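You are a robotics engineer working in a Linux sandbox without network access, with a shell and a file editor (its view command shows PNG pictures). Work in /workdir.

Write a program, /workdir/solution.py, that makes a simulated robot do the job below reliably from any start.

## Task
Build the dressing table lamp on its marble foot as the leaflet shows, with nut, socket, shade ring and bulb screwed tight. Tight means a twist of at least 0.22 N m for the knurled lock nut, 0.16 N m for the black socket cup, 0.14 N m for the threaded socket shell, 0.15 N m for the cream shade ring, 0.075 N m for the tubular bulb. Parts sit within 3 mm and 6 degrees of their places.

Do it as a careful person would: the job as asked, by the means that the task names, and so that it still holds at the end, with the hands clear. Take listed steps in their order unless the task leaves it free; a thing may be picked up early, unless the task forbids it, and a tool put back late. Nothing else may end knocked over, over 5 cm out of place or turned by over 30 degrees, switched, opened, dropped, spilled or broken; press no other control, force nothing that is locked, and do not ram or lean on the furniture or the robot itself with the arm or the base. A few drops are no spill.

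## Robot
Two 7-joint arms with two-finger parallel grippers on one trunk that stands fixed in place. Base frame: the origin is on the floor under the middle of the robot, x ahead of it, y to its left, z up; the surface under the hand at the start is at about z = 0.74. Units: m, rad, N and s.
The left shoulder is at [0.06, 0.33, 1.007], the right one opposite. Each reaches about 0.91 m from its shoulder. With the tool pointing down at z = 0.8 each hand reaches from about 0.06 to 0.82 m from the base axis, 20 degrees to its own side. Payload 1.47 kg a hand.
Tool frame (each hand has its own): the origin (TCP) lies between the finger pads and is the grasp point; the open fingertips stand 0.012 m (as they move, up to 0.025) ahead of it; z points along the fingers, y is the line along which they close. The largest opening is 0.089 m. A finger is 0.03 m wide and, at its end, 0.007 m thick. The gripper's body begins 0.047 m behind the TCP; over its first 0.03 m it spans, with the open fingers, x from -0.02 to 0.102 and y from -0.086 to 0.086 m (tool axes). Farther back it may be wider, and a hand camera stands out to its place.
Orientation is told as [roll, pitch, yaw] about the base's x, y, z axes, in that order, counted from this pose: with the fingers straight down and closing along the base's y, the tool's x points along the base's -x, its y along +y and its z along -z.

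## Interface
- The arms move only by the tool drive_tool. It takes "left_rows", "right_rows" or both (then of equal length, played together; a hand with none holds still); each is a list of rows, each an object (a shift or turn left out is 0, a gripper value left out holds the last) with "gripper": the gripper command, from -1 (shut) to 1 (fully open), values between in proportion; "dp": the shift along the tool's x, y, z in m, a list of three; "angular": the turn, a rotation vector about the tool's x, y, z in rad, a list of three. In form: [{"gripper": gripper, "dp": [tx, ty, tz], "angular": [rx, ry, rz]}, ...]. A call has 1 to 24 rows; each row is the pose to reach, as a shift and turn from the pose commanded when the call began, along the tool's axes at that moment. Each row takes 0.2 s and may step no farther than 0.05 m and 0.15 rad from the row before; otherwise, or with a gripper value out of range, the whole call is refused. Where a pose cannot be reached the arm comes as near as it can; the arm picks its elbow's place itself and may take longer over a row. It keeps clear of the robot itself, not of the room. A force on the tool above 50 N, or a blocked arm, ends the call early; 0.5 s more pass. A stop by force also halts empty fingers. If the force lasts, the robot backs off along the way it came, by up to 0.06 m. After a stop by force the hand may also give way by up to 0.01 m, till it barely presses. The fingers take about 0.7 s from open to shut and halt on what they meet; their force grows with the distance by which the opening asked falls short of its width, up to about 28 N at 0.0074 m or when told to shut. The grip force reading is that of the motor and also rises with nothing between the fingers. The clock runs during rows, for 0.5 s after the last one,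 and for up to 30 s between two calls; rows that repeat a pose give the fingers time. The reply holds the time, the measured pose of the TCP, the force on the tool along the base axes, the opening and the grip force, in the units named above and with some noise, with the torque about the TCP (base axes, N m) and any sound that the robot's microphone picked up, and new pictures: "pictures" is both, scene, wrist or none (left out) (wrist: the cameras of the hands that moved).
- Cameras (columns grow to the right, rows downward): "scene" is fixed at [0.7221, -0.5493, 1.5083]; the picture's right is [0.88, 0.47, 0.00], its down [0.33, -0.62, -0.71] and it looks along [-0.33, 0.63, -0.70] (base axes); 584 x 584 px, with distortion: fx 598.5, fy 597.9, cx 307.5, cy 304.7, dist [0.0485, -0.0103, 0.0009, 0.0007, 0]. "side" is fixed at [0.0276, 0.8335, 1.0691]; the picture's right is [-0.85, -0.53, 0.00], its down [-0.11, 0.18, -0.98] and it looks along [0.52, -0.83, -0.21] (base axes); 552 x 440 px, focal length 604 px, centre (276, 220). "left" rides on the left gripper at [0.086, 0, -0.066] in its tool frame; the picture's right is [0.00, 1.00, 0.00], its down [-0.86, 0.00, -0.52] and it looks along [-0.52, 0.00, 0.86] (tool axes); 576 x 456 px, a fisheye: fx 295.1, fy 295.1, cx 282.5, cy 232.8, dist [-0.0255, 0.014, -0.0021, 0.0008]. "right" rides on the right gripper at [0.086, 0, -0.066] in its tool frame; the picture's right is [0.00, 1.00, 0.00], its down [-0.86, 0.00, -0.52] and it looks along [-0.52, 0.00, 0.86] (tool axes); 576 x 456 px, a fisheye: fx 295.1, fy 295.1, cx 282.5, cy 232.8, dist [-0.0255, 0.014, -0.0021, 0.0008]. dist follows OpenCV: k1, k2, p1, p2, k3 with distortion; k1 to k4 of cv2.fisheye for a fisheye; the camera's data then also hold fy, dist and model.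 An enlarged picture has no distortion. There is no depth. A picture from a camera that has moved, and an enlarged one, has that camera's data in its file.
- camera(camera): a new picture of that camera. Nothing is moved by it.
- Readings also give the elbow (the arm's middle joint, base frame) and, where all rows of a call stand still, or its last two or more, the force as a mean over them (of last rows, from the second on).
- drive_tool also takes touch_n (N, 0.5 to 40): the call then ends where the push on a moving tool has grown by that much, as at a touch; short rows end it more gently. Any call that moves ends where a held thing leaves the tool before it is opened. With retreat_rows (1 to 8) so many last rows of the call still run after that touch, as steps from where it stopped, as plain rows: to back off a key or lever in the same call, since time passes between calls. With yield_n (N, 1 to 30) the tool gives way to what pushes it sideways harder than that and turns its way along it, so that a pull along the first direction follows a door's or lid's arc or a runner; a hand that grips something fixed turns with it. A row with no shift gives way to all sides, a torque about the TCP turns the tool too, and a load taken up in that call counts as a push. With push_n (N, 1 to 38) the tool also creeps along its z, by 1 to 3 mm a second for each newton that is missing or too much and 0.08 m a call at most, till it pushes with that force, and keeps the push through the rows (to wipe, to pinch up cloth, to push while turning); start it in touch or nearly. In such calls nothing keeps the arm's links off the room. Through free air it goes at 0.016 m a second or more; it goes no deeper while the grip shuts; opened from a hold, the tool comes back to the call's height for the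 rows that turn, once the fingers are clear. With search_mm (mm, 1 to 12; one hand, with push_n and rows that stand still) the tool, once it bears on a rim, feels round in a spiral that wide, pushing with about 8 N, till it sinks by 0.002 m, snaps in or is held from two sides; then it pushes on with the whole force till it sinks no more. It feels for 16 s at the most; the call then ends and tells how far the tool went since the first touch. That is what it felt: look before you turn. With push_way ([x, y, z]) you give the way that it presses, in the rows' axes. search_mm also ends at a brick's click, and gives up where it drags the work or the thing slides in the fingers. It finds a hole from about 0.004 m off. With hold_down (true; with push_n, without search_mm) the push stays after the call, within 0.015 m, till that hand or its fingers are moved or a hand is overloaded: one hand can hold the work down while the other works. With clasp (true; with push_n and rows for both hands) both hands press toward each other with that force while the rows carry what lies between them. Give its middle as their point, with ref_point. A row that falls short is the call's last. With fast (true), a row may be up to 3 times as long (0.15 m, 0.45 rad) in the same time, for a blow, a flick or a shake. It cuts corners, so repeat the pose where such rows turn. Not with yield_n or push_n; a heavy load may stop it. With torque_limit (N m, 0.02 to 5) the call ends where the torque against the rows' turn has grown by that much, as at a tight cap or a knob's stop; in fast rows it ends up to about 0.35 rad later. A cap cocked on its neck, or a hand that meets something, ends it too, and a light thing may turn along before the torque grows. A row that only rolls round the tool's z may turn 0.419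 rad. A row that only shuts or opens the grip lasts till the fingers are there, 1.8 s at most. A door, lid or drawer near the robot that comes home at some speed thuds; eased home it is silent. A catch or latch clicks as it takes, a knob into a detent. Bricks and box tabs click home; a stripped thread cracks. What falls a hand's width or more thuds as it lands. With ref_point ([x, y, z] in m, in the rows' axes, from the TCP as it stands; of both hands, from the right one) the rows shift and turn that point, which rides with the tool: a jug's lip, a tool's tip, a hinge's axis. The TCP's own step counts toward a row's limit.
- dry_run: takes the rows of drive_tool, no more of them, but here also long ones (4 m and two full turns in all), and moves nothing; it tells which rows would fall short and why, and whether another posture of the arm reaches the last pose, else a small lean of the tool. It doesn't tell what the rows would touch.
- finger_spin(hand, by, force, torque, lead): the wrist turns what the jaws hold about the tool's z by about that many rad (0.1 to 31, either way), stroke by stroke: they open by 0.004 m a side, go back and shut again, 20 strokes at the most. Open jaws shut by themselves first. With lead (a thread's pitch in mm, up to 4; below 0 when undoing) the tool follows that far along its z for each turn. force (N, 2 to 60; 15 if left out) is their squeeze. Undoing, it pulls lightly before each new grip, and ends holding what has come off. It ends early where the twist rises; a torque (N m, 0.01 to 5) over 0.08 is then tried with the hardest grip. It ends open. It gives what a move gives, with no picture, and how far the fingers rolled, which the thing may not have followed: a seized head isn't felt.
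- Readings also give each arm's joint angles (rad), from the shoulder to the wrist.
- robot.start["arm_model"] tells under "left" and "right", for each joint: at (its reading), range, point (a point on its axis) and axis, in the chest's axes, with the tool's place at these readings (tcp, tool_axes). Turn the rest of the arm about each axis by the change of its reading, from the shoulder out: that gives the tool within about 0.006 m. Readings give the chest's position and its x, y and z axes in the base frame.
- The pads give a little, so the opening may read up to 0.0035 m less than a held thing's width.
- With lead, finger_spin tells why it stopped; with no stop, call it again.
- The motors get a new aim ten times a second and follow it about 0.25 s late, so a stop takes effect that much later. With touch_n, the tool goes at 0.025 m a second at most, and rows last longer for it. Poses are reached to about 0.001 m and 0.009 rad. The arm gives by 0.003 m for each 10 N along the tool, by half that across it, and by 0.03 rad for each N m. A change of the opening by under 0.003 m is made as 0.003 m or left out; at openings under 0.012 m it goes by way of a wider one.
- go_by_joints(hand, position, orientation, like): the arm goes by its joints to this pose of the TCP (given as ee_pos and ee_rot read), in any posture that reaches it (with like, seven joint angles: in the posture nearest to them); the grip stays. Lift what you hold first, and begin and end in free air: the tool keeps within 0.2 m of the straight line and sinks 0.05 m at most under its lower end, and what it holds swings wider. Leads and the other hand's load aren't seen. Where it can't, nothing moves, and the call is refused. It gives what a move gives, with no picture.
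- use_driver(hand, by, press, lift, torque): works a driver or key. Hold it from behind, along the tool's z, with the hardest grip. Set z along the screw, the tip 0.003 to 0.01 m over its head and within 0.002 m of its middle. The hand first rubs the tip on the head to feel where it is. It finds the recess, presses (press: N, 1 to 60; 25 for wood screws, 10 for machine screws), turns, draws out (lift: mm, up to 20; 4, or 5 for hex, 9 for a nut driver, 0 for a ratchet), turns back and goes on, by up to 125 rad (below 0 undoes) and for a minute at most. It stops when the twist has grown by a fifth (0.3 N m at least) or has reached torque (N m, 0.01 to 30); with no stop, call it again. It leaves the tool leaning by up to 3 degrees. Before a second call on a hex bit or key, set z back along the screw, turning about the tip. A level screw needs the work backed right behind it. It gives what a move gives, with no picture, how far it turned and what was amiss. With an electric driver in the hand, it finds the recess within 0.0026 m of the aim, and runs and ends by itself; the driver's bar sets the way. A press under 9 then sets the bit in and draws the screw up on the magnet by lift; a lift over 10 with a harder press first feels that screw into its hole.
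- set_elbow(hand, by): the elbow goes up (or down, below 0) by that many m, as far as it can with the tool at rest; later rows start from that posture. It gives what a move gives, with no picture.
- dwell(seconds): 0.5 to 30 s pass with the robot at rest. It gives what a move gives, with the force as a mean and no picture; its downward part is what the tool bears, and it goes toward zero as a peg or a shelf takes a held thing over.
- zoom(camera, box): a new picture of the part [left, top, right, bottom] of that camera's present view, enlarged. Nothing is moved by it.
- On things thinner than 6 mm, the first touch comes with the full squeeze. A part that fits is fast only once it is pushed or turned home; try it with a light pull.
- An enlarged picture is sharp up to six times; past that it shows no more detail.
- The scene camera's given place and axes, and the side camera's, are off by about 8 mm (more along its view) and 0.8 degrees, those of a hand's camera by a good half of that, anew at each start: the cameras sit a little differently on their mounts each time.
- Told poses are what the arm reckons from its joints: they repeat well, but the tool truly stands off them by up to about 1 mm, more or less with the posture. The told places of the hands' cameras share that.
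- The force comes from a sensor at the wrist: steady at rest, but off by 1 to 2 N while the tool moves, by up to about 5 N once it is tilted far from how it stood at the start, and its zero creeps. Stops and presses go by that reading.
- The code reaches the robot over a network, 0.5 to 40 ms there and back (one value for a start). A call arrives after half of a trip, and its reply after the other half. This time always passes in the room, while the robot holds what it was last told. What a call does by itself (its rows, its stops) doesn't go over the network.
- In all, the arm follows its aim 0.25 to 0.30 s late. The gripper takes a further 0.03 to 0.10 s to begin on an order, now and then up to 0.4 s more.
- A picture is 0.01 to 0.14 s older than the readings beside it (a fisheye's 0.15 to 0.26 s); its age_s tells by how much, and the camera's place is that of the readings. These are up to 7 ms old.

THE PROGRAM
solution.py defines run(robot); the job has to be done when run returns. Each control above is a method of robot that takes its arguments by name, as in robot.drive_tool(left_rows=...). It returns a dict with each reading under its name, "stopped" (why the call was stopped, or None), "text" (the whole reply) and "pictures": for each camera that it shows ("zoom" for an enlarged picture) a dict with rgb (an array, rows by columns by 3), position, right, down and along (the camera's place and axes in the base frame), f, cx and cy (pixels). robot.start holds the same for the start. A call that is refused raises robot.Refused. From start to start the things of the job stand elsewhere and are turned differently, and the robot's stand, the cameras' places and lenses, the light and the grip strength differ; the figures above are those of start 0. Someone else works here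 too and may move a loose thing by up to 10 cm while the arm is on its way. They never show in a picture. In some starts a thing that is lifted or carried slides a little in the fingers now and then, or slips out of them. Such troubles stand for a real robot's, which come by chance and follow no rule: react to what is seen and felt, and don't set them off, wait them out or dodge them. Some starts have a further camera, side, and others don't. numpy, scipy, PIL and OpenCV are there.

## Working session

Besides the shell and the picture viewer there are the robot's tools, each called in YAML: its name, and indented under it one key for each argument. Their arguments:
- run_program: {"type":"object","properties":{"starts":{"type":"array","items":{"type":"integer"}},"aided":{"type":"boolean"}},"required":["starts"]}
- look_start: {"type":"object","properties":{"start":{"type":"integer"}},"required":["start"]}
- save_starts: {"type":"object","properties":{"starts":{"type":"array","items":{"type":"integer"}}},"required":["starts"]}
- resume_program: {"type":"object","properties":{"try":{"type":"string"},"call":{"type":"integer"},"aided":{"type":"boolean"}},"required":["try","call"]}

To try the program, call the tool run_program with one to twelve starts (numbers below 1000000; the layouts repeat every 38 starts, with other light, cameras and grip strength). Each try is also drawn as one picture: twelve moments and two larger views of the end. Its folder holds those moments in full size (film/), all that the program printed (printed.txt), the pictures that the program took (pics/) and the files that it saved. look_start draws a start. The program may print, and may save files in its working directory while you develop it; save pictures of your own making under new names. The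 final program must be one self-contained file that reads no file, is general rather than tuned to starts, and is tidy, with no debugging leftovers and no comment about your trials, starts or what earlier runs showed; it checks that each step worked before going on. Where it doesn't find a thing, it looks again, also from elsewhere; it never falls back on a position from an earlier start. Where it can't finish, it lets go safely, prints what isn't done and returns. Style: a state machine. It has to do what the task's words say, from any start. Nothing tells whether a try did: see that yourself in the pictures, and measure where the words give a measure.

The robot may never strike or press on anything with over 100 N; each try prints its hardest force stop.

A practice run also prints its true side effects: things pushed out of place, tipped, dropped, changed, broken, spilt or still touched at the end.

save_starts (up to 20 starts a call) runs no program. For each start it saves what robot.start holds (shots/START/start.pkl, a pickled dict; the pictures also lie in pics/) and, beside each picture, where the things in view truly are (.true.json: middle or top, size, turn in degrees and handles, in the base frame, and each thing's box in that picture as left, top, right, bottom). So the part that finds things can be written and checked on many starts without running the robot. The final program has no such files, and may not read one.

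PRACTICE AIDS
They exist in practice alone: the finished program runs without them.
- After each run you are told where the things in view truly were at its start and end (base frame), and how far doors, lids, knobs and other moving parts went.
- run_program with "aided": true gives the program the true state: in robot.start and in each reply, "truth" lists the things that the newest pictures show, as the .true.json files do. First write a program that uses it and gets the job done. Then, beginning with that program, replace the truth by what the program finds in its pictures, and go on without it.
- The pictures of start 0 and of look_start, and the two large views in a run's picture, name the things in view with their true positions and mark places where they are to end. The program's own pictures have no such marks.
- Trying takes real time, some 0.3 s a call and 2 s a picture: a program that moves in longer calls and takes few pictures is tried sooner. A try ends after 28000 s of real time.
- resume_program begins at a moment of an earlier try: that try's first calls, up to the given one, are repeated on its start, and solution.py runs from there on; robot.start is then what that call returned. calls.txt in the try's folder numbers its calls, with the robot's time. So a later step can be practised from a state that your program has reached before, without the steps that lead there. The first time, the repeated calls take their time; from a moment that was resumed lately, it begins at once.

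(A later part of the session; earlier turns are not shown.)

run_program:
  starts: [3,9,29,0]
  aided: true

```text
start 3: the program ran to its end; ended at 235 s after 147 calls; force stops 0; side effects: dl foot is still touched; dl plinth is still touched; picture: runs/015_start3/film.png
truly, at the start (base frame, m): brass plinth middle [0.425, 0.114, 0.755], turned -26.0 degrees; teal ceramic ball middle [0.634, 0.137, 0.767], turned -89.0 degrees; brass spacer middle [0.351, 0.089, 0.754], turned 47.0 degrees; walnut drum middle [0.626, -0.076, 0.758], turned 41.0 degrees; brass spacer middle [0.553, 0.031, 0.754], turned 137.0 degrees; pink ceramic bead middle [0.504, 0.163, 0.76], turned -150.0 degrees; porcelain core middle [0.391, -0.215, 0.769], turned 148.0 degrees; brass gallery dish middle [0.522, -0.324, 0.754], turned -90.0 degrees; amber glass chimney middle [0.64, -0.172, 0.791], turned -141.0 degrees; brass crown middle [0.351, -0.046, 0.763], turned 146.0 degrees; knurled lock nut middle [0.355, 0.029, 0.754], turned -108.0 degrees; black socket cup middle [0.542, -0.203, 0.761], turned -29.0 degrees; threaded socket shell middle [0.622, -0.353, 0.767], turned 106.0 degrees; cream shade ring middle [0.585, -0.272, 0.758], turned 178.0 degrees; tubular bulb middle [0.662, -0.303, 0.774], turned -59.0 degrees; marble lamp foot middle [0.493, -0.085, 0.825], turned -90.0 degrees
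truly, at the end (base frame, m): brass plinth middle [0.494, -0.085, 0.785], turned -12.0 degrees; teal ceramic ball middle [0.634, 0.137, 0.767], turned -89.0 degrees; brass spacer middle [0.351, 0.089, 0.754], turned 47.0 degrees; walnut drum middle [0.626, -0.076, 0.758], turned 41.0 degrees; brass spacer middle [0.553, 0.031, 0.754], turned 137.0 degrees; pink ceramic bead middle [0.504, 0.163, 0.76], turned -150.0 degrees; porcelain core middle [0.391, -0.215, 0.769], turned 148.0 degrees; brass gallery dish middle [0.522, -0.324, 0.754], turned -90.0 degrees; amber glass chimney middle [0.64, -0.172, 0.791], turned -141.0 degrees; brass crown middle [0.351, -0.046, 0.763], turned 146.0 degrees; knurled lock nut middle [0.355, 0.029, 0.754], turned -108.0 degrees; black socket cup middle [0.542, -0.203, 0.761], turned -29.0 degrees; threaded socket shell middle [0.622, -0.353, 0.767], turned 106.0 degrees; cream shade ring middle [0.585, -0.272, 0.758], turned 178.0 degrees; tubular bulb middle [0.662, -0.303, 0.774], turned -59.0 degrees; marble lamp foot middle [0.494, -0.085, 0.825], turned -90.0 degrees
Trouble in PUT_ON: the brass plinth did not go down
Trouble in ALIGN: go_by_joints was refused: it found no way there; nothing moved
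Trouble in ALIGN: go_by_joints was refused: it found no way there; nothing moved
Trouble in PUT_ON: the brass plinth did not go down
Trouble in PUT_ON: the brass plinth did not go down
Trouble in ALIGN: go_by_joints was refused: it found no way there; nothing moved
Trouble in ALIGN: go_by_joints was refused: it found no way there; nothing moved
Trouble in ALIGN: go_by_joints was refused: it found no way there; nothing moved
Trouble in PUT_ON: the brass plinth did not go down
Gave up: the brass plinth did not go down. Not done: brass plinth, teal ball, brass spacer, walnut drum, brass spacer, pink bead, lock nut, socket cup, porcelain core, socket shell, gallery dish, shade ring, bulb, glass chimney, brass crown.

start 9: the program ran to its end; ended at 308 s after 190 calls; force stops 0; side effects: dl plinth is still touched; picture: runs/015_start9/film.png
truly, at the start (base frame, m): brass plinth middle [0.393, 0.255, 0.755], turned -90.0 degrees; teal ceramic ball middle [0.608, 0.138, 0.767], turned -13.0 degrees; brass spacer middle [0.361, 0.167, 0.754], turned -169.0 degrees; walnut drum middle [0.584, 0.236, 0.758], turned -60.0 degrees; brass spacer middle [0.358, 0.113, 0.754], turned 22.0 degrees; pink ceramic bead middle [0.455, 0.205, 0.76], turned 12.0 degrees; porcelain core middle [0.419, -0.114, 0.769], turned -81.0 degrees; brass gallery dish middle [0.397, -0.196, 0.754], turned 83.0 degrees; amber glass chimney middle [0.354, -0.055, 0.791], turned 159.0 degrees; brass crown middle [0.63, 0.034, 0.763], turned -157.0 degrees; knurled lock nut middle [0.518, 0.125, 0.754], turned -119.0 degrees; black socket cup middle [0.327, 0.304, 0.752], turned 27.0 degrees; threaded socket shell middle [0.612, -0.264, 0.767], turned 55.0 degrees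; cream shade ring middle [0.673, -0.146, 0.749], turned 175.0 degrees; tubular bulb middle [0.555, -0.259, 0.783], turned -80.0 degrees; marble lamp foot middle [0.493, 0.015, 0.825], turned -90.0 degrees
truly, at the end (base frame, m): brass plinth middle [0.494, 0.014, 0.953], turned -160.0 degrees; teal ceramic ball middle [0.608, 0.138, 0.767], turned -13.0 degrees; brass spacer middle [0.361, 0.167, 0.754], turned -169.0 degrees; walnut drum middle [0.584, 0.236, 0.758], turned -60.0 degrees; brass spacer middle [0.358, 0.113, 0.754], turned 22.0 degrees; pink ceramic bead middle [0.455, 0.205, 0.76], turned 12.0 degrees; porcelain core middle [0.419, -0.114, 0.769], turned -81.0 degrees; brass gallery dish middle [0.397, -0.196, 0.754], turned 82.0 degrees; amber glass chimney middle [0.354, -0.055, 0.791], turned 159.0 degrees; brass crown middle [0.63, 0.034, 0.763], turned -157.0 degrees; knurled lock nut middle [0.518, 0.125, 0.754], turned -119.0 degrees; black socket cup middle [0.327, 0.304, 0.752], turned 27.0 degrees; threaded socket shell middle [0.612, -0.264, 0.767], turned 55.0 degrees; cream shade ring middle [0.673, -0.146, 0.749], turned 175.0 degrees; tubular bulb middle [0.555, -0.259, 0.783], turned -80.0 degrees; marble lamp foot middle [0.493, 0.015, 0.825], turned -90.0 degrees
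Trouble in PUT_ON: the brass plinth did not go down
Trouble in PUT_ON: the brass plinth did not go down
Trouble in PUT_ON: the brass plinth did not go down
Trouble in ALIGN: go_by_joints was refused: it found no way there; nothing moved
Trouble in ALIGN: go_by_joints was refused: it found no way there; nothing moved
Trouble in PUT_ON: the brass plinth did not go down
Trouble in PUT_ON: the brass plinth did not go down
Trouble in PUT_ON: the brass plinth did not go down
Trouble in ALIGN: go_by_joints was refused: it found no way there; nothing moved
Gave up: go_by_joints was refused: it found no way there; nothing moved. Not done: brass plinth, teal ball, brass spacer, walnut drum, brass spacer, pink bead, lock nut, socket cup, porcelain core, socket shell, gallery dish, shade ring, bulb, glass chimney, brass crown.

start 29: the program ran to its end; ended at 1181 s after 463 calls; force stops 0; side effects: none; picture: runs/015_start29/film.png
truly, at the start (base frame, m): brass plinth middle [0.323, 0.276, 0.755], turned -19.0 degrees; teal ceramic ball middle [0.401, 0.328, 0.767], turned -100.0 degrees; brass spacer middle [0.314, 0.188, 0.754], turned -31.0 degrees; walnut drum middle [0.527, 0.259, 0.758], turned -6.0 degrees; brass spacer middle [0.533, 0.319, 0.754], turned -49.0 degrees; pink ceramic bead middle [0.513, 0.175, 0.76], turned -89.0 degrees; porcelain core middle [0.558, -0.075, 0.76], turned 30.0 degrees; brass gallery dish middle [0.31, -0.17, 0.754], turned -168.0 degrees; amber glass chimney middle [0.415, -0.061, 0.791], turned -1.0 degrees; brass crown middle [0.247, 0.1, 0.763], turned 140.0 degrees; knurled lock nut middle [0.451, 0.169, 0.754], turned 40.0 degrees; black socket cup middle [0.523, 0.0, 0.761], turned 32.0 degrees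; threaded socket shell middle [0.383, -0.165, 0.767], turned -161.0 degrees; cream shade ring middle [0.266, -0.283, 0.749], turned 4.0 degrees; tubular bulb middle [0.26, -0.113, 0.783], turned -177.0 degrees; lamp leaflet middle [0.696, -0.034, 0.873], turned -92.0 degrees
truly, at the end (base frame, m): brass plinth middle [0.393, 0.064, 0.781], turned 64.0 degrees; teal ceramic ball middle [0.393, 0.064, 0.805], turned -100.0 degrees; brass spacer middle [0.394, 0.064, 0.856], turned -31.0 degrees; walnut drum middle [0.394, 0.065, 0.842], turned -6.0 degrees; brass spacer middle [0.394, 0.064, 0.828], turned -34.0 degrees; pink ceramic bead middle [0.394, 0.064, 0.872], turned -90.0 degrees; porcelain core middle [0.393, 0.065, 0.925], turned -8.0 degrees; brass gallery dish middle [0.393, 0.065, 0.928], turned 151.0 degrees; amber glass chimney middle [0.393, 0.066, 0.968], turned -16.0 degrees; brass crown middle [0.394, 0.065, 1.018], turned 101.0 degrees; knurled lock nut middle [0.393, 0.065, 0.888], turned 21.0 degrees; black socket cup middle [0.393, 0.065, 0.906], turned 87.0 degrees; threaded socket shell middle [0.393, 0.065, 0.931], turned -123.0 degrees; cream shade ring middle [0.393, 0.065, 0.935], turned 168.0 degrees; tubular bulb middle [0.393, 0.065, 0.964], turned -132.0 degrees; yellow t-shirt middle [0.55, -0.478, 0.775], its own corners (two of the hem, then the upper outer ends) [[0.524, -0.436, 0.741], [0.561, -0.475, 0.741], [0.523, -0.591, 0.741], [0.514, -0.508, 0.741]], the middle of its top edge [0.529, -0.51, 0.798], 16% lying open
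The lamp is built.

start 0: the program ran to its end; ended at 376 s after 245 calls; force stops 0; side effects: none; picture: runs/015_start0/film.png
truly, at the start (base frame, m): brass plinth middle [0.343, 0.305, 0.755], turned -90.0 degrees; teal ceramic ball middle [0.489, 0.205, 0.767], turned 116.0 degrees; brass spacer middle [0.342, 0.243, 0.754], turned 88.0 degrees; walnut drum middle [0.582, 0.282, 0.758], turned 157.0 degrees; brass spacer middle [0.287, 0.239, 0.751], turned -28.0 degrees; pink ceramic bead middle [0.305, 0.161, 0.76], turned 177.0 degrees; porcelain core middle [0.255, -0.038, 0.751], turned -87.0 degrees; brass gallery dish middle [0.347, -0.254, 0.752], turned -149.0 degrees; amber glass chimney middle [0.59, -0.048, 0.791], turned -172.0 degrees; brass crown middle [0.59, 0.072, 0.763], turned 180.0 degrees; knurled lock nut middle [0.436, 0.299, 0.754], turned -92.0 degrees; black socket cup middle [0.612, 0.133, 0.752], turned -84.0 degrees; threaded socket shell middle [0.425, -0.122, 0.767], turned -90.0 degrees; cream shade ring middle [0.354, -0.154, 0.758], turned 175.0 degrees; tubular bulb middle [0.57, -0.133, 0.783], turned -132.0 degrees; lamp leaflet middle [0.779, 0.145, 0.873], turned -92.0 degrees
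truly, at the end (base frame, m): brass plinth middle [0.442, 0.065, 0.781], turned 10.0 degrees; teal ceramic ball middle [0.442, 0.065, 0.805], turned 116.0 degrees; brass spacer middle [0.442, 0.065, 0.828], turned 88.0 degrees; walnut drum middle [0.443, 0.065, 0.842], turned 159.0 degrees; brass spacer middle [0.549, 0.336, 0.754], turned 27.0 degrees; pink ceramic bead middle [0.305, 0.161, 0.76], turned 177.0 degrees; porcelain core middle [0.255, -0.038, 0.751], turned -87.0 degrees; brass gallery dish middle [0.347, -0.254, 0.752], turned -149.0 degrees; amber glass chimney middle [0.59, -0.048, 0.791], turned -172.0 degrees; brass crown middle [0.59, 0.072, 0.763], turned 180.0 degrees; knurled lock nut middle [0.436, 0.299, 0.754], turned -92.0 degrees; black socket cup middle [0.612, 0.133, 0.752], turned -84.0 degrees; threaded socket shell middle [0.425, -0.122, 0.767], turned -90.0 degrees; cream shade ring middle [0.354, -0.154, 0.758], turned 175.0 degrees; tubular bulb middle [0.57, -0.133, 0.783], turned -132.0 degrees; lamp leaflet middle [0.779, 0.145, 0.873], turned -92.0 degrees
Trouble in PICK: the right arm fell short
Trouble in PICK: stopped in row 5 (left hand): the held thing left the tool; the commanded pose is now the measured one
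Trouble in SET_DOWN: stopped in row 15 (left hand): the held thing left the tool; the commanded pose is now the measured one
Gave up: trouble in SET_DOWN. Not done: brass spacer, pink bead, lock nut, socket cup, porcelain core, socket shell, gallery dish, shade ring, bulb, glass chimney, brass crown.
```

```bash
cd /workdir; grep '^#' runs/015_start29/log.txt | grep -v '=====' | sed 's/ p=/ /g; s/ax=\[-\?0.0, -\?0.0, 1.0\]//g' | cut -c1-230
```

```text
# cal 6 foot [391.9, 64.7, 825.5]  m=0.76 [ 0.0004 -0.001   0.0007  0.0039 -0.0054  0.0057] ERR [-1.1, -0.3, 0.5] tilt 0/0 yaw -90.0
# found stand [470.8, -176.6, 756.5]  m=0.90 
# found stand [371.8, -85.8, 754.5]  m=0.89 
# found dish [308.0, -170.3, 754.0]  m=0.86 ERR [-2.0, -0.3, 0.0] tilt 0/0 yaw -168.0
# found bead [513.5, 172.6, 760.0]  m=0.87 ERR [0.5, -2.4, -0.0] tilt 0/0 yaw -89.0
# found chimney [413.9, -62.1, 791.5]  m=0.78 ERR [-1.1, -1.1, 0.5] tilt 0/0 yaw -1.0
# found bulb [258.4, -112.6, 783.0]  m=0.80 ERR [-1.6, 0.4, -0.0] tilt 0/0 yaw -177.0
# found cup [522.3, -2.1, 761.0]  m=0.80 spin=-147.9 ERR [-0.7, -2.1, -0.0] tilt 0/0 yaw 32.0
# found plinth [324.7, 274.9, 754.9]  m=0.78 ERR [1.7, -1.1, -0.1] tilt 0/0 yaw -19.0
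# found drum [528.1, 256.0, 757.9]  m=0.77 ERR [1.1, -3.0, -0.1] tilt 0/0 yaw -6.0
# found crown [247.4, 100.2, 762.9]  m=0.76 ERR [0.4, 0.2, -0.1] tilt 0/0 yaw 140.0
# found nut [451.8, 167.3, 754.0]  m=0.78 ERR [0.8, -1.7, -0.0] tilt 0/0 yaw 40.0
# found ball [403.0, 326.3, 766.9]  m=0.72 ERR [2.0, -1.7, -0.1] tilt 0/0 yaw -100.0
# found spacer [534.7, 316.0, 754.0]  m=0.75 ERR [1.7, -3.0, -0.0] tilt 0/0 yaw -49.0
# found core [556.3, -77.2, 760.0]  m=0.69 spin=-150.6 ERR [-1.7, -2.2, -0.0] tilt 0/0 yaw 30.0
# found spacer [315.0, 187.3, 754.0]  m=0.69 ERR [1.0, -0.7, -0.0] tilt 0/0 yaw -31.0
# found shell [380.8, -165.8, 767.0]  m=0.66 ERR [-2.2, -0.8, 0.0] tilt 0/0 yaw -161.0
# found ring [262.4, -282.5, 749.6]  m=0.64 ERR [-3.6, 0.5, 0.6] tilt 0/0 yaw 4.0
# missing []
# cal 6 foot [394.1, 64.5, 825.5]  m=0.66 [ 0.0003  0.0023 -0.0042 -0.0035 -0.0071  0.0037] ERR [1.1, -0.5, 0.5] tilt 0/0 yaw -90.0
# missing []
# grasp left [0.3228 0.2715 0.7783] [1.0472 0.55   0.    ] firm 1.1 open 58
# examine plinth [324.7, 274.9, 754.9]  m=0.78 -> plinth [323.5, 275.9, 755.0]  m=0.86 ERR [0.5, -0.1, -0.0] tilt 0/0 yaw -19.0
# load plinth [9.0, -0.0, 22.1] ax=[-0.523, 0.0, -0.853] m=0.00 -> plinth [9.9, -0.5, 21.9] ax=[-0.521, 0.005, -0.853] m=0.79 ERR [0.9, -0.9, -0.3] tilt 0/0 yaw 64.0
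# lamp end [394.1, 64.5, 895.0]  m=0.00 -> end [394.2, 64.4, 895.0]  m=0.75 
# lamp plinth [394.4, 64.1, 781.0]  m=0.79 -> plinth [393.8, 63.6, 781.0]  m=0.72 ERR [0.8, -0.4, -0.0] tilt 0/0 yaw 65.0
# grasp left [0.4067 0.3234 0.7822] [2.469 0.55  0.   ] firm 7.8 open 67
# examine ball [403.0, 326.3, 766.9]  m=0.72 -> ball [402.1, 327.2, 766.8]  m=0.72 ERR [1.1, -0.8, -0.2] tilt 0/0 yaw -100.0
# load ball [4.2, -0.0, 16.2] ax=[-0.523, 0.0, -0.853] m=0.00 -> ball [4.3, -0.2, 16.5] ax=[-0.522, -0.002, -0.853] m=0.83 ERR [1.3, -0.5, -0.8] tilt 0/0 yaw -99.0
# lamp end [394.1, 64.5, 895.0]  m=0.00 -> end [394.6, 63.1, 895.0]  m=0.76 
# lamp ball [394.6, 63.5, 805.0]  m=0.83 -> ball [393.8, 63.4, 805.0]  m=0.69 ERR [0.8, -0.6, -0.0] tilt 0/0 yaw -99.0
# grasp left [0.5369 0.3131 0.7792] [2.2112 0.55   0.    ] firm 2.2 open 41
# examine spacer [534.7, 316.0, 754.0]  m=0.75 -> spacer [534.0, 318.6, 754.0]  m=0.90 ERR [1.0, -0.4, -0.0] tilt 0/0 yaw -49.0
# load spacer [10.0, -0.0, 23.1] ax=[-0.523, 0.0, -0.853] m=0.00 -> spacer [10.4, -0.3, 23.2] ax=[-0.523, 0.008, -0.852] m=0.86 ERR [0.8, -1.0, -0.3] tilt 0/1 yaw -35.0
# lamp end [394.1, 64.5, 895.0]  m=0.00 -> end [394.2, 63.9, 895.0]  m=0.76 
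# lamp spacer [394.8, 63.7, 828.0]  m=0.86 -> spacer [394.5, 63.3, 828.0]  m=0.75 ERR [1.5, -0.7, -0.0] tilt 0/0 yaw -34.0
# grasp left [0.5281 0.256  0.7769] [ 2.473 -0.     0.   ] firm 7.0 open 60
# examine drum [528.1, 256.0, 757.9]  m=0.77 -> drum [528.2, 258.2, 757.9]  m=0.72 ERR [1.2, -0.8, -0.1] tilt 0/0 yaw -6.0
# load drum [-0.4, -0.0, 19.0] ax=[0.0, 0.0, -1.0] m=0.00 -> drum [-0.7, -0.1, 19.1] ax=[0.0, -0.0, -1.0] m=0.65 ERR [1.1, -0.9, -0.3] tilt 0/0 yaw -6.0
# lamp end [394.1, 64.5, 895.0]  m=0.00 -> end [394.5, 63.9, 895.0]  m=0.82 
# lamp drum [394.8, 64.1, 842.0]  m=0.65 -> drum [394.6, 64.3, 842.0]  m=0.71 ERR [0.6, -0.7, -0.0] tilt 0/0 yaw -6.0
# grasp left [0.315  0.1873 0.7754] [ 2.47 -0.    0.  ] firm 4.4 open 41
# examine spacer [315.0, 187.3, 754.0]  m=0.69 -> spacer [315.3, 187.0, 754.0]  m=0.81 ERR [1.3, -1.0, -0.0] tilt 0/0 yaw -31.0
# load spacer [-0.5, 0.0, 21.2] ax=[0.0, 0.0, -1.0] m=0.00 -> spacer [-0.7, -0.0, 21.3] ax=[0.0, 0.0, -1.0] m=0.89 ERR [1.1, -0.4, -0.2] tilt 0/1 yaw -30.0
# lamp end [394.1, 64.5, 895.0]  m=0.00 -> end [394.5, 63.9, 895.0]  m=0.81 
# lamp spacer [394.8, 63.3, 856.0]  m=0.89 -> spacer [394.8, 63.0, 856.0]  m=0.72 ERR [1.8, -1.0, -0.0] tilt 0/0 yaw -30.0
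# grasp left [0.5135 0.1726 0.7768] [ 2.473 -0.     0.   ] firm 8.1 open 52
# examine bead [513.5, 172.6, 760.0]  m=0.87 -> bead [514.1, 173.9, 760.3]  m=0.88 ERR [1.1, -1.1, 0.3] tilt 0/0 yaw -89.0
# load bead [-0.1, 0.0, 17.0] ax=[0.0, 0.0, -1.0] m=0.00 -> bead [-0.7, -0.3, 17.2] ax=[0.0, 0.0, -1.0] m=0.82 ERR [1.5, -0.1, -0.1] tilt 0/0 yaw -89.0
# lamp end [394.1, 64.5, 895.0]  m=0.00 -> end [394.3, 64.1, 895.0]  m=0.81 
# lamp bead [394.5, 63.9, 872.0]  m=0.82 -> bead [394.8, 63.2, 872.0]  m=0.77 ERR [1.8, -0.8, -0.0] tilt 0/0 yaw -88.0
# grasp left [0.4518 0.1673 0.7753] [ 2.471 -0.     0.   ] firm 4.8 open 44
# examine nut [451.8, 167.3, 754.0]  m=0.78 -> nut [452.4, 168.4, 754.1]  m=0.79 ERR [1.4, -0.6, 0.1] tilt 0/0 yaw 40.0
# load nut [-0.1, -0.0, 21.4] ax=[0.0, 0.0, -1.0] m=0.00 -> nut [0.1, -0.2, 21.4] ax=[0.0, 0.0, -1.0] m=0.83 ERR [2.0, -1.0, 0.3] tilt 0/0 yaw 40.0
# lamp end [394.1, 64.5, 895.0]  m=0.00 -> end [394.4, 63.3, 895.0]  m=0.80 
# lamp nut [394.6, 64.0, 888.0]  m=0.83 -> nut [394.7, 64.1, 888.0]  m=0.79 ERR [1.7, -0.9, 0.0] tilt 0/0 yaw 21.0
# grasp right [ 0.5223 -0.0021  0.782 ] [ 3.142 -0.     0.   ] firm 5.7 open 48
# examine cup [522.3, -2.1, 761.0]  m=0.80 spin=-147.9 -> cup [521.6, -0.1, 761.0]  m=0.77 spin=31.4 ERR [-1.4, -0.1, 0.0] tilt 0/0 yaw 32.0
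# load cup [0.1, 0.0, 21.2] ax=[0.0, 0.0, -1.0] m=0.00 spin=-31.5 -> cup [0.0, -0.4, 21.2] ax=[0.002, 0.0, -1.0] m=0.74 spin=-31.6 ERR [-1.4, -0.5, -0.5] tilt 0/0 yaw 82.0
# lamp end [394.1, 64.5, 895.0]  m=0.00 -> end [392.3, 64.6, 895.0]  m=0.79 
# lamp cup [391.8, 64.3, 906.0]  m=0.74 spin=81.6 -> cup [392.3, 64.2, 906.0]  m=0.84 spin=89.9 ERR [-0.7, -0.8, -1.0] tilt 0/0 yaw 91.0
# grasp right [ 0.5563 -0.0772  0.7805] [ 3.9274 -0.      0.    ] firm 8.7 open 37
# examine core [556.3, -77.2, 760.0]  m=0.69 spin=-150.6 -> core [557.2, -74.8, 760.0]  m=0.78 spin=123.0 ERR [-0.8, 0.2, -0.0] tilt 0/0 yaw 30.0
# load core [-0.1, 0.0, 20.3] ax=[0.0, 0.0, -1.0] m=0.00 spin=-78.1 -> core [-0.4, -0.0, 20.5] ax=[0.001, -0.001, -1.0] m=0.71 spin=-75.9 ERR [-0.5, 0.3, -0.1] tilt 0/0 yaw -3.0
# lamp cup [392.3, 64.2, 906.0]  m=0.84 spin=89.9 -> cup [391.9, 64.4, 906.0]  m=0.85 spin=90.3 ERR [-1.1, -0.6, -1.0] tilt 0/0 yaw 91.0
# lamp core [392.3, 64.9, 925.0]  m=0.71 spin=90.0 -> core [391.8, 64.6, 925.0]  m=0.85 spin=90.0 ERR [-1.2, -0.4, -0.0] tilt 0/0 yaw -1.0
# grasp right [ 0.3808 -0.1658  0.7863] [ 3.3872 -0.      0.    ] firm 8.7 open 42
# examine shell [380.8, -165.8, 767.0]  m=0.66 -> shell [382.0, -165.3, 766.6]  m=0.64 ERR [-1.0, -0.3, -0.4] tilt 0/0 yaw -161.0
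# load shell [0.1, 0.0, 19.9] ax=[0.0, 0.0, -1.0] m=0.00 -> shell [-1.6, -0.1, 19.5] ax=[-0.0, -0.0, -1.0] m=0.51 ERR [-2.0, -1.2, -1.2] tilt 0/0 yaw -125.0
# lamp core [391.8, 64.6, 925.0]  m=0.85 spin=90.0 -> core [392.2, 64.4, 925.0]  m=0.86 spin=114.0 ERR [-0.8, -0.6, -0.0] tilt 0/0 yaw -1.0
# lamp shell [391.8, 63.4, 931.0]  m=0.51 -> shell [392.7, 64.7, 931.0]  m=0.73 ERR [-0.3, -0.3, -0.0] tilt 0/0 yaw -115.0
# grasp right [ 0.3068 -0.1802  0.7722] [ 4.5978 -0.      0.    ] firm 3.6 open 72
# examine dish [308.0, -170.3, 754.0]  m=0.86 -> dish [309.6, -170.4, 754.0]  m=0.84 ERR [-0.4, -0.4, 0.0] tilt 0/0 yaw -168.0
# load dish [10.3, 0.0, 18.4] ax=[0.0, 0.0, -1.0] m=0.00 -> dish [9.8, -0.4, 18.4] ax=[0.002, 0.0, -1.0] m=0.79 ERR [-1.1, -0.6, 0.2] tilt 0/0 yaw 158.0
# lamp shell [392.7, 64.7, 931.0]  m=0.73 -> shell [392.5, 64.4, 931.0]  m=0.73 ERR [-0.5, -0.6, -0.0] tilt 0/0 yaw -115.0
# lamp dish [392.7, 65.3, 928.0]  m=0.79 -> dish [392.8, 65.6, 928.0]  m=0.88 ERR [-1.2, -0.4, -0.0] tilt 0/0 yaw 158.0
# grasp left [ 0.2624 -0.2825  0.7746] [ 3.1432 -0.      0.    ] firm 4.6 open 56
# examine ring [262.4, -282.5, 749.6]  m=0.64 -> ring [267.1, -284.0, 749.0]  m=0.68 ERR [1.1, -1.0, 0.0] tilt 0/0 yaw 4.0
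# load ring [-0.1, -0.0, 24.4] ax=[0.0, 0.0, -1.0] m=0.00 -> ring [-2.1, -0.3, 26.7] ax=[0.049, 0.008, -0.999] m=0.75 ERR [-0.5, 0.7, -2.9] tilt 3/0 yaw -34.0
# lamp shell [392.7, 64.7, 931.0]  m=0.73 -> shell [395.1, 63.7, 931.0]  m=0.61 ERR [2.1, -1.3, -0.0] tilt 0/0 yaw -115.0
# lamp ring [395.4, 63.8, 935.5]  m=0.75 -> ring [395.4, 63.5, 935.5]  m=0.72 ERR [2.4, -1.5, 0.5] tilt 0/0 yaw 168.0
# grasp right [ 0.2584 -0.1126  0.8084] [ 3.1432 -0.      0.    ] firm 8.6 open 38
# examine bulb [258.4, -112.6, 783.0]  m=0.80 -> bulb [259.0, -113.6, 783.0]  m=0.69 ERR [-1.0, -0.6, 0.0] tilt 0/0 yaw -177.0
# load bulb [0.1, 0.0, 25.8] ax=[0.0, 0.0, -1.0] m=0.00 -> bulb [0.5, -0.7, 25.7] ax=[0.0, 0.001, -1.0] m=0.67 ERR [-0.6, 0.1, -0.2] tilt 0/0 yaw -127.0
# lamp ring [395.4, 63.5, 935.5]  m=0.72 -> ring [392.4, 64.1, 935.5]  m=0.78 ERR [-0.6, -0.9, 0.5] tilt 0/0 yaw 168.0
# lamp bulb [392.5, 64.7, 964.0]  m=0.67 -> bulb [392.6, 64.4, 964.0]  m=0.83 ERR [-0.4, -0.6, 0.0] tilt 0/0 yaw -132.0
# grasp right [ 0.4139 -0.0621  0.8224] [ 4.2796 -0.      0.    ] firm 8.6 open 64
# examine chimney [413.9, -62.1, 791.5]  m=0.78 -> chimney [414.1, -61.5, 791.5]  m=0.79 ERR [-0.9, -0.5, 0.5] tilt 0/0 yaw -1.0
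# load chimney [0.1, 0.0, 31.1] ax=[0.0, 0.0, -1.0] m=0.00 -> chimney [-0.1, -0.4, 31.2] ax=[-0.001, 0.002, -1.0] m=0.84 ERR [-1.2, -0.8, -0.4] tilt 0/0 yaw -16.0
# lamp dish [392.8, 65.6, 928.0]  m=0.88 -> dish [392.3, 64.5, 928.0]  m=0.89 ERR [-0.7, -0.5, -0.0] tilt 0/0 yaw 151.0
# lamp chimney [392.2, 65.3, 968.5]  m=0.84 -> chimney [392.1, 65.5, 968.5]  m=0.79 ERR [-0.9, -0.5, 0.5] tilt 0/0 yaw -16.0
# grasp left [0.2474 0.1002 0.7889] [ 3.1452 -0.      0.    ] firm 6.0 open 30
# examine crown [247.4, 100.2, 762.9]  m=0.76 -> crown [248.6, 99.5, 762.9]  m=0.79 ERR [1.6, -0.5, -0.1] tilt 0/0 yaw 140.0
# load crown [-0.6, -0.0, 25.0] ax=[0.0, 0.0, -1.0] m=0.00 -> crown [-0.3, -0.0, 25.2] ax=[-0.001, -0.0, -1.0] m=0.80 ERR [1.0, -0.6, -0.3] tilt 0/1 yaw 101.0
# lamp chimney [392.1, 65.5, 968.5]  m=0.79 -> chimney [394.4, 65.0, 968.5]  m=0.73 ERR [1.4, -1.0, 0.5] tilt 0/0 yaw -16.0
# lamp crown [395.1, 64.3, 1018.0]  m=0.80 -> crown [395.0, 64.4, 1018.0]  m=0.77 ERR [1.0, -0.6, -0.0] tilt 0/0 yaw 101.0
# END
```

View /workdir/runs/015_start29/film.png

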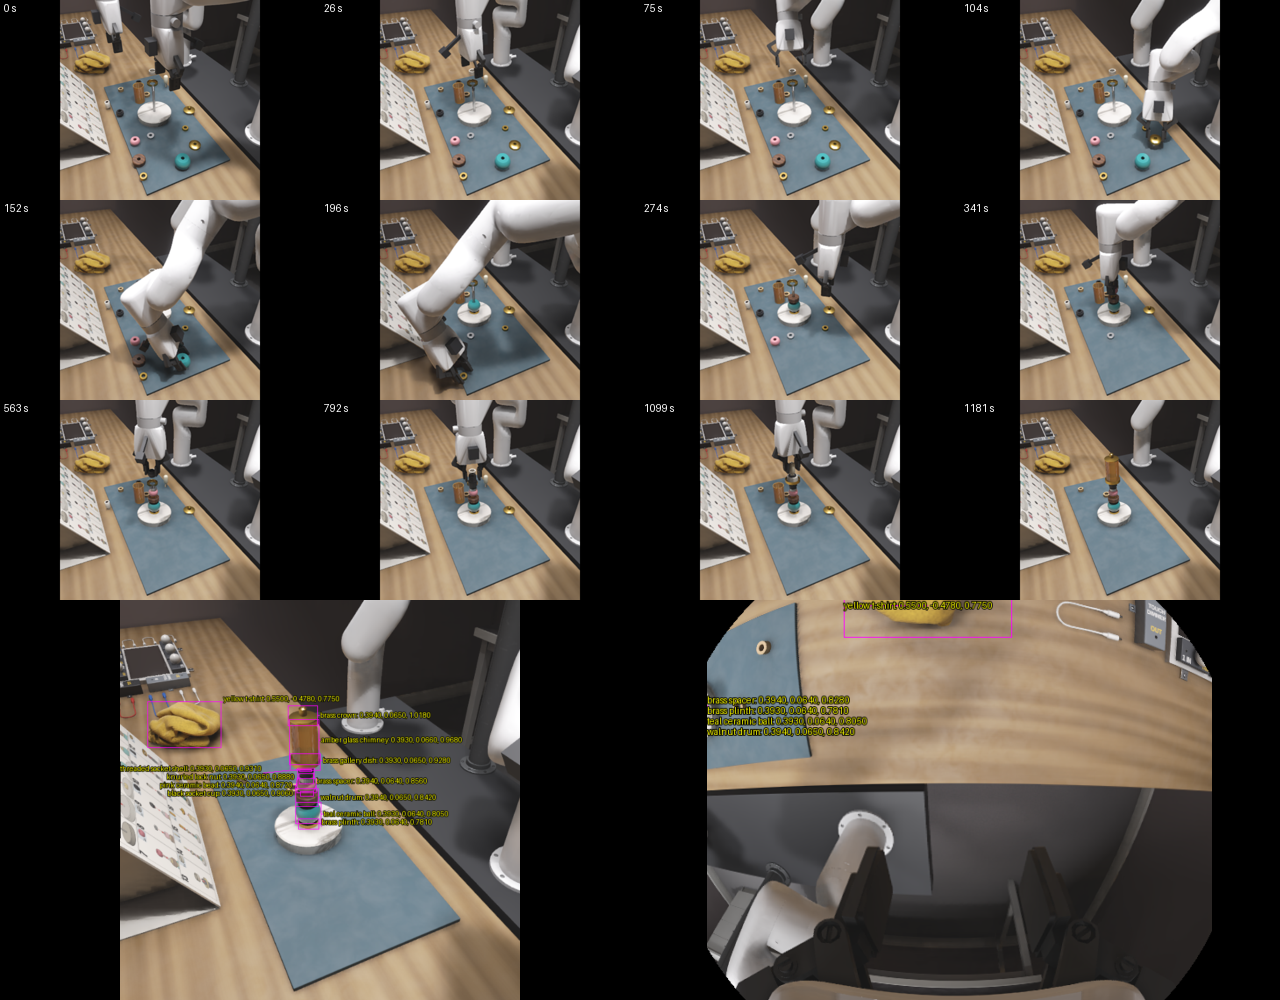

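```bash
cd /workdir && cat > dev/lg.sh <<'EOF'
#!/bin/bash
# lg.sh run from-pattern n
sed 's/ p=/ /g; s/ax=\[-\?0.0, -\?0.0, 1.0\]//g; s/drive_tool/dt/; s/go_by_joints/gj/; s/ [0-9.]*+[0-9.]* / /' runs/$1/log.txt | grep -m1 -A$3 -- "$2" | cut -c1-${4:-200}
EOF
chmod +x dev/lg.sh; dev/lg.sh 015_start3 '= APPROACH' 62;  echo; dev/lg.sh 015_start9 '= ALIGN' 22
```

```text
# ===== APPROACH brass plinth troubles 0
# grasp left [0.4224 0.116  0.7784] [-0.005  0.55   0.   ] firm 1.1 open 58
82 t97.5 gj l  [0.4224,0.1157,1.1081] [-0.004,-0.548,-0.005] [0.2,-0.3,0.3] 0.0889 [0.642,-0.536,0.031,2.313,-0.382,0.955,-2.318]  
83 t98.4 dt l  [0.4225,0.1157,1.1081] [-0.004,-0.548,-0.005] [0.2,-0.4,0.4] 0.0581 [0.642,-0.536,0.031,2.313,-0.382,0.955,-2.318]  
84 t101.0 dt l  [0.4229,0.1172,0.8085] [0.003,-0.551,-0.005] [-0.1,-0.6,0.2] 0.0581 [0.246,0.04,0.26,2.602,-1.548,0.267,-1.162]  
85 t zoom l   
# examine plinth [426.2, 115.9, 755.0]  m=0.76 -> plinth [426.1, 113.4, 755.0]  m=0.83 ERR [1.1, -0.6, 0.0] tilt 0/0 yaw -26.0
# ===== PICK brass plinth troubles 0
86 t102.9 dt l  [0.4217,0.1131,0.8086] [0.003,-0.551,-0.005] [-0.1,-0.4,0.2] 0.0581 [0.253,0.042,0.267,2.599,-1.534,0.274,-1.164]  
87 t105.1 dt l {'touch_n': 6} [0.4224,0.1133,0.7782] [0.003,-0.551,-0.005] [0.5,-0.7,0.1] 0.0581 [0.258,0.157,0.265,2.552,-1.752,0.305,-0.951]  
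88 t106.2 dt l  [0.4225,0.1135,0.7784] [-0.005,-0.548,0.0] [0.1,-0.4,0.0] 0.0581 [0.253,0.157,0.264,2.55,-1.758,0.295,-0.948]  
89 t107.9 dt l  [0.4225,0.1134,0.7784] [-0.003,-0.548,-0.002] [0.1,-0.7,0.1] 0.0414 [0.255,0.157,0.264,2.55,-1.756,0.297,-0.949]  
90 t109.4 dt l  [0.4223,0.1137,0.8092] [-0.004,-0.548,-0.01] [0.3,-0.3,-1.2] 0.0414 [0.246,0.042,0.262,2.599,-1.541,0.258,-1.173]  
# ===== ALIGN brass plinth troubles 0
91 t111.4 dt l  [0.4217,0.1136,0.9593] [-0.004,-0.548,-0.01] [-0.1,-0.6,-1.2] 0.0414 [0.504,-0.414,0.119,2.637,-0.534,0.517,-2.114]  
92 t114.2 gj l  [0.4934,-0.0894,0.9716] [-0.002,-0.55,1.33] [-0.3,-0.5,-1.4] 0.0414 [0.955,0.869,-0.016,0.78,-0.415,1.841,-0.913]  
93 t115.3 dt l  [0.4924,-0.0886,0.9711] [-0.002,-0.55,1.328] [0.0,-0.7,-1.1] 0.0414 [0.953,0.86,-0.014,0.798,-0.415,1.834,-0.909]  
94 t zoom l   
# load plinth [9.1, 0.0, 21.8] ax=[-0.523, 0.0, -0.853] m=0.00 -> plinth [10.3, -1.2, 20.4] ax=[-0.506, 0.003, -0.863] m=0.85 ERR [1.1, -0.0, 0.4] tilt 1/0 yaw 50.0
95 t zoom l   
# lamp end [494.0, -85.4, 895.0]  m=0.00 -> end [494.1, -85.2, 895.0]  m=0.76 
# ===== PUT_ON brass plinth troubles 0
96 t116.9 dt l  [0.4929,-0.0864,0.9348] [0.007,-0.531,1.334] [-0.1,-0.6,-0.9] 0.0414 [0.932,0.824,0.002,0.953,-0.4,1.716,-0.86]  
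97 t122.3 dt l {'touch_n': 8} [0.4934,-0.0866,0.8994] [0.007,-0.531,1.334] [0.1,-0.8,-1.3] 0.0414 [0.923,0.834,0.007,1.033,-0.401,1.632,-0.827]  
98 t127.6 dt l {'touch_n': 8} [0.4926,-0.0862,0.8631] [0.007,-0.531,1.334] [0.1,-1.1,-1.3] 0.0414 [0.918,0.855,0.01,1.1,-0.405,1.552,-0.796]  
99 t133.0 dt l {'touch_n': 8} [0.493,-0.0864,0.8281] [0.007,-0.531,1.334] [0.0,-0.9,-1.3] 0.0414 [0.913,0.892,0.014,1.134,-0.41,1.485,-0.77]  
100 t137.2 dt l {'touch_n': 8} [0.4929,-0.0868,0.8084] [-0.003,-0.529,1.33] [-0.5,-0.5,0.5] 0.0414 [0.913,0.908,0.014,1.166,-0.421,1.433,-0.752] stopped in row 18 (left hand): TOUCH 
# !!!!! TROUBLE put_on the brass plinth did not go down
# ===== RECOVER brass plinth troubles 1
101 t140.1 dt l  [0.4925,-0.0857,0.9508] [-0.003,-0.527,1.33] [0.1,-0.9,-1.9] 0.0414 [0.927,0.805,0.016,0.942,-0.415,1.737,-0.871]  
# ===== ALIGN brass plinth troubles 1
102 t141.5 dt l  [0.4927,-0.0857,0.9756] [-0.003,-0.527,1.33] [0.2,-0.6,-1.6] 0.0414 [0.932,0.82,0.01,0.846,-0.419,1.81,-0.902]  
# 103 gj REFUSED it found no way there; nothing moved
# !!!!! TROUBLE align gj was refused: it found no way there; nothing moved
# ===== RECOVER brass plinth troubles 2
103 t142.7 dt l  [0.4927,-0.0857,0.9755] [-0.003,-0.527,1.33] [0.1,-0.5,-1.6] 0.0414 [0.932,0.82,0.012,0.846,-0.419,1.81,-0.902]  
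# ===== ALIGN brass plinth troubles 2
# 104 gj REFUSED it found no way there; nothing moved
# !!!!! TROUBLE align gj was refused: it found no way there; nothing moved
# ===== RECOVER brass plinth troubles 3
104 t144.0 dt l  [0.4927,-0.0857,0.9755] [-0.003,-0.527,1.33] [0.2,-0.8,-1.6] 0.0414 [0.932,0.82,0.012,0.846,-0.419,1.81,-0.902]  
# ===== ALIGN brass plinth troubles 3
105 t146.1 gj l  [0.4925,-0.0847,0.9706] [0.002,-0.53,-0.004] [0.3,-0.7,-1.7] 0.0414 [0.876,0.215,-0.003,1.899,-0.597,0.761,-1.888]  
106 t147.3 dt l  [0.4925,-0.0832,0.9705] [0.002,-0.53,-0.002] [0.3,-0.6,-1.3] 0.0414 [0.874,0.211,-0.003,1.902,-0.597,0.761,-1.887]  
107 t zoom l   
# load plinth [10.3, -1.2, 20.4] ax=[-0.506, 0.003, -0.863] m=0.85 -> plinth [9.8, -1.2, 20.5] ax=[-0.504, 0.001, -0.863] m=0.81 ERR [0.4, -1.4, 0.9] tilt 0/0 yaw -26.0
108 t zoom l   
# lamp end [494.0, -85.4, 895.0]  m=0.00 -> end [494.2, -85.8, 895.0]  m=0.74 
# ===== PUT_ON brass plinth troubles 3
109 t148.8 dt l  [0.4922,-0.0849,0.9346] [0.005,-0.527,-0.011] [0.0,-0.5,-1.3] 0.0414 [0.873,0.26,-0.009,1.939,-0.642,0.688,-1.834]  
110 t149.9 dt l  [0.4922,-0.085,0.935] [0.004,-0.527,-0.011] [-0.1,-0.5,-1.3] 0.0414 [0.873,0.26,-0.009,1.937,-0.642,0.688,-1.834]  
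111 t151.1 dt l  [0.4926,-0.0845,0.9341] [0.0,-0.536,0.002] [0.0,-0.4,-1.3] 0.0414 [0.876,0.258,-0.014,1.943,-0.656,0.682,-1.813]  
112 t156.4 dt l {'touch_n': 8} [0.4919,-0.0848,0.8982] [0.002,-0.532,0.0] [-2.3,0.3,-1.0] 0.0414 [0.88,0.314,-0.026,1.969,-0.712,0.614,-1.744]  
113 t161.8 dt l {'touch_n': 8} [0.4923,-0.0847,0.8636] [-0.009,-0.527,0.004] [-3.1,-0.6,-0.2] 0.0414 [0.878,0.375,-0.042,1.986,-0.764,0.539,-1.681]  
114 t167.1 dt l {'touch_n': 8} [0.4923,-0.0844,0.8267] [0.0,-0.532,-0.003] [-2.5,-2.4,-0.2] 0.0414 [0.932,0.45,-0.11,1.988,-0.822,0.473,-1.604]  
115 t170.9 dt l {'touch_n': 8} [0.4925,-0.0845,0.8083] [0.002,-0.532,-0.002] [-1.5,-0.9,-0.1] 0.0414 [0.939,0.49,-0.124,1.981,-0.857,0.445,-1.559] stopped in row 16 (left hand): TOUCH 
# !!!!! TROUBLE put_on the brass plinth did not go down
# ===== RECOVER brass plinth troubles 4
116 t173.9 dt l  [0.4939,-0.0845,0.9502] [0.004,-0.532,-0.005] [0.3,-0.6,-1.2] 0.0414 [0.864,0.241,0.002,1.922,-0.628,0.719,-1.855]  
# ===== ALIGN brass plinth troubles 4
117 t175.2 dt l  [0.4932,-0.0845,0.9761] [0.004,-0.532,-0.005] [0.4,-0.7,-1.2] 0.0414 [0.859,0.209,0.014,1.892,-0.595,0.773,-1.897]  
118 t177.1 gj l  [0.4921,-0.0868,0.9697] [0.0,-0.527,1.295] [0.4,-0.5,-1.6] 0.0414 [0.944,0.796,-0.005,0.908,-0.412,1.765,-0.922]  
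119 t178.2 dt l  [0.4921,-0.0866,0.9718] [-0.002,-0.526,1.293] [0.2,-0.7,-1.3] 0.0414 [0.944,0.794,-0.005,0.904,-0.412,1.768,-0.923]  

# ===== ALIGN brass plinth troubles 0
116 t157.3 dt l  [0.391,0.2519,0.9583] [-0.002,-0.553,0.258] [0.2,0.6,-0.8] 0.0404 [0.363,-0.782,0.002,2.88,-0.529,0.646,-2.155]  
117 t161.1 gj l  [0.4978,0.0104,0.9713] [-0.003,-0.548,2.515] [-0.2,0.5,-0.2] 0.0404 [0.632,0.904,-0.003,0.675,0.0,2.11,0.003]  
118 t162.2 dt l  [0.4987,0.0104,0.9713] [0.0,-0.555,2.513] [-0.1,0.5,-0.4] 0.0404 [0.63,0.935,-0.002,0.621,0.002,2.14,0.0]  
119 t zoom l   
# load plinth [8.0, -0.0, 22.4] ax=[-0.523, 0.0, -0.853] m=0.00 -> plinth [10.0, 0.6, 21.6] ax=[-0.507, 0.002, -0.862] m=0.83 ERR [-0.0, -1.3, -0.3] tilt 1/1 yaw 39.0
120 t zoom l   
# lamp end [494.3, 13.2, 895.0]  m=0.00 -> end [493.4, 13.6, 895.0]  m=0.79 
# ===== PUT_ON brass plinth troubles 0
121 t163.8 dt l  [0.4957,0.0125,0.9355] [0.007,-0.533,2.509] [0.0,0.5,-0.3] 0.0404 [0.627,0.806,0.002,0.944,0.003,1.922,-0.002]  
122 t169.1 dt l {'touch_n': 8} [0.4958,0.0128,0.8994] [0.007,-0.533,2.509] [0.0,0.6,-0.3] 0.0404 [0.625,0.81,0.003,1.042,0.002,1.822,-0.003]  
123 t174.5 dt l {'touch_n': 8} [0.4958,0.0127,0.8642] [0.004,-0.526,2.51] [-0.1,0.5,-0.1] 0.0404 [0.627,0.819,0.005,1.126,-0.002,1.723,0.0]  
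124 t179.8 dt l {'touch_n': 8} [0.4958,0.0126,0.8272] [0.005,-0.534,2.508] [-0.2,0.6,-0.2] 0.0404 [0.623,0.866,0.007,1.154,-0.002,1.656,-0.002]  
125 t183.8 dt l {'touch_n': 8} [0.4959,0.0121,0.8076] [-0.005,-0.537,2.513] [-0.6,0.5,1.8] 0.0404 [0.627,0.895,0.007,1.159,-0.007,1.625,0.005] stopped in row 17 (left hand): TOUCH 
# !!!!! TROUBLE put_on the brass plinth did not go down
# ===== RECOVER brass plinth troubles 1
126 t186.8 dt l  [0.4946,0.0132,0.9516] [-0.003,-0.536,2.513] [-0.1,0.3,-0.4] 0.0404 [0.623,0.813,0.016,0.888,-0.01,1.977,0.007]  
# ===== ALIGN brass plinth troubles 1
127 t188.1 dt l  [0.4944,0.0133,0.9771] [-0.003,-0.536,2.513] [-0.3,0.6,-0.3] 0.0404 [0.625,0.84,0.016,0.771,-0.012,2.068,0.007]  
128 t189.9 gj l  [0.4958,0.0154,0.9718] [-0.003,-0.532,-2.468] [0.0,0.5,-0.4] 0.0404 [0.422,0.405,0.002,1.531,0.468,1.482,0.988]  
129 t191.1 dt l  [0.4958,0.0151,0.9714] [0.005,-0.527,-2.473] [-0.1,1.0,-0.6] 0.0404 [0.422,0.4,0.002,1.539,0.468,1.471,0.983]  
130 t zoom l   
# load plinth [10.0, 0.6, 21.6] ax=[-0.507, 0.002, -0.862] m=0.83 -> plinth [9.2, 1.3, 21.8] ax=[-0.508, -0.002, -0.862] m=0.83 ERR [1.3, -1.9, -0.0] tilt 0/1 yaw 114.0
```

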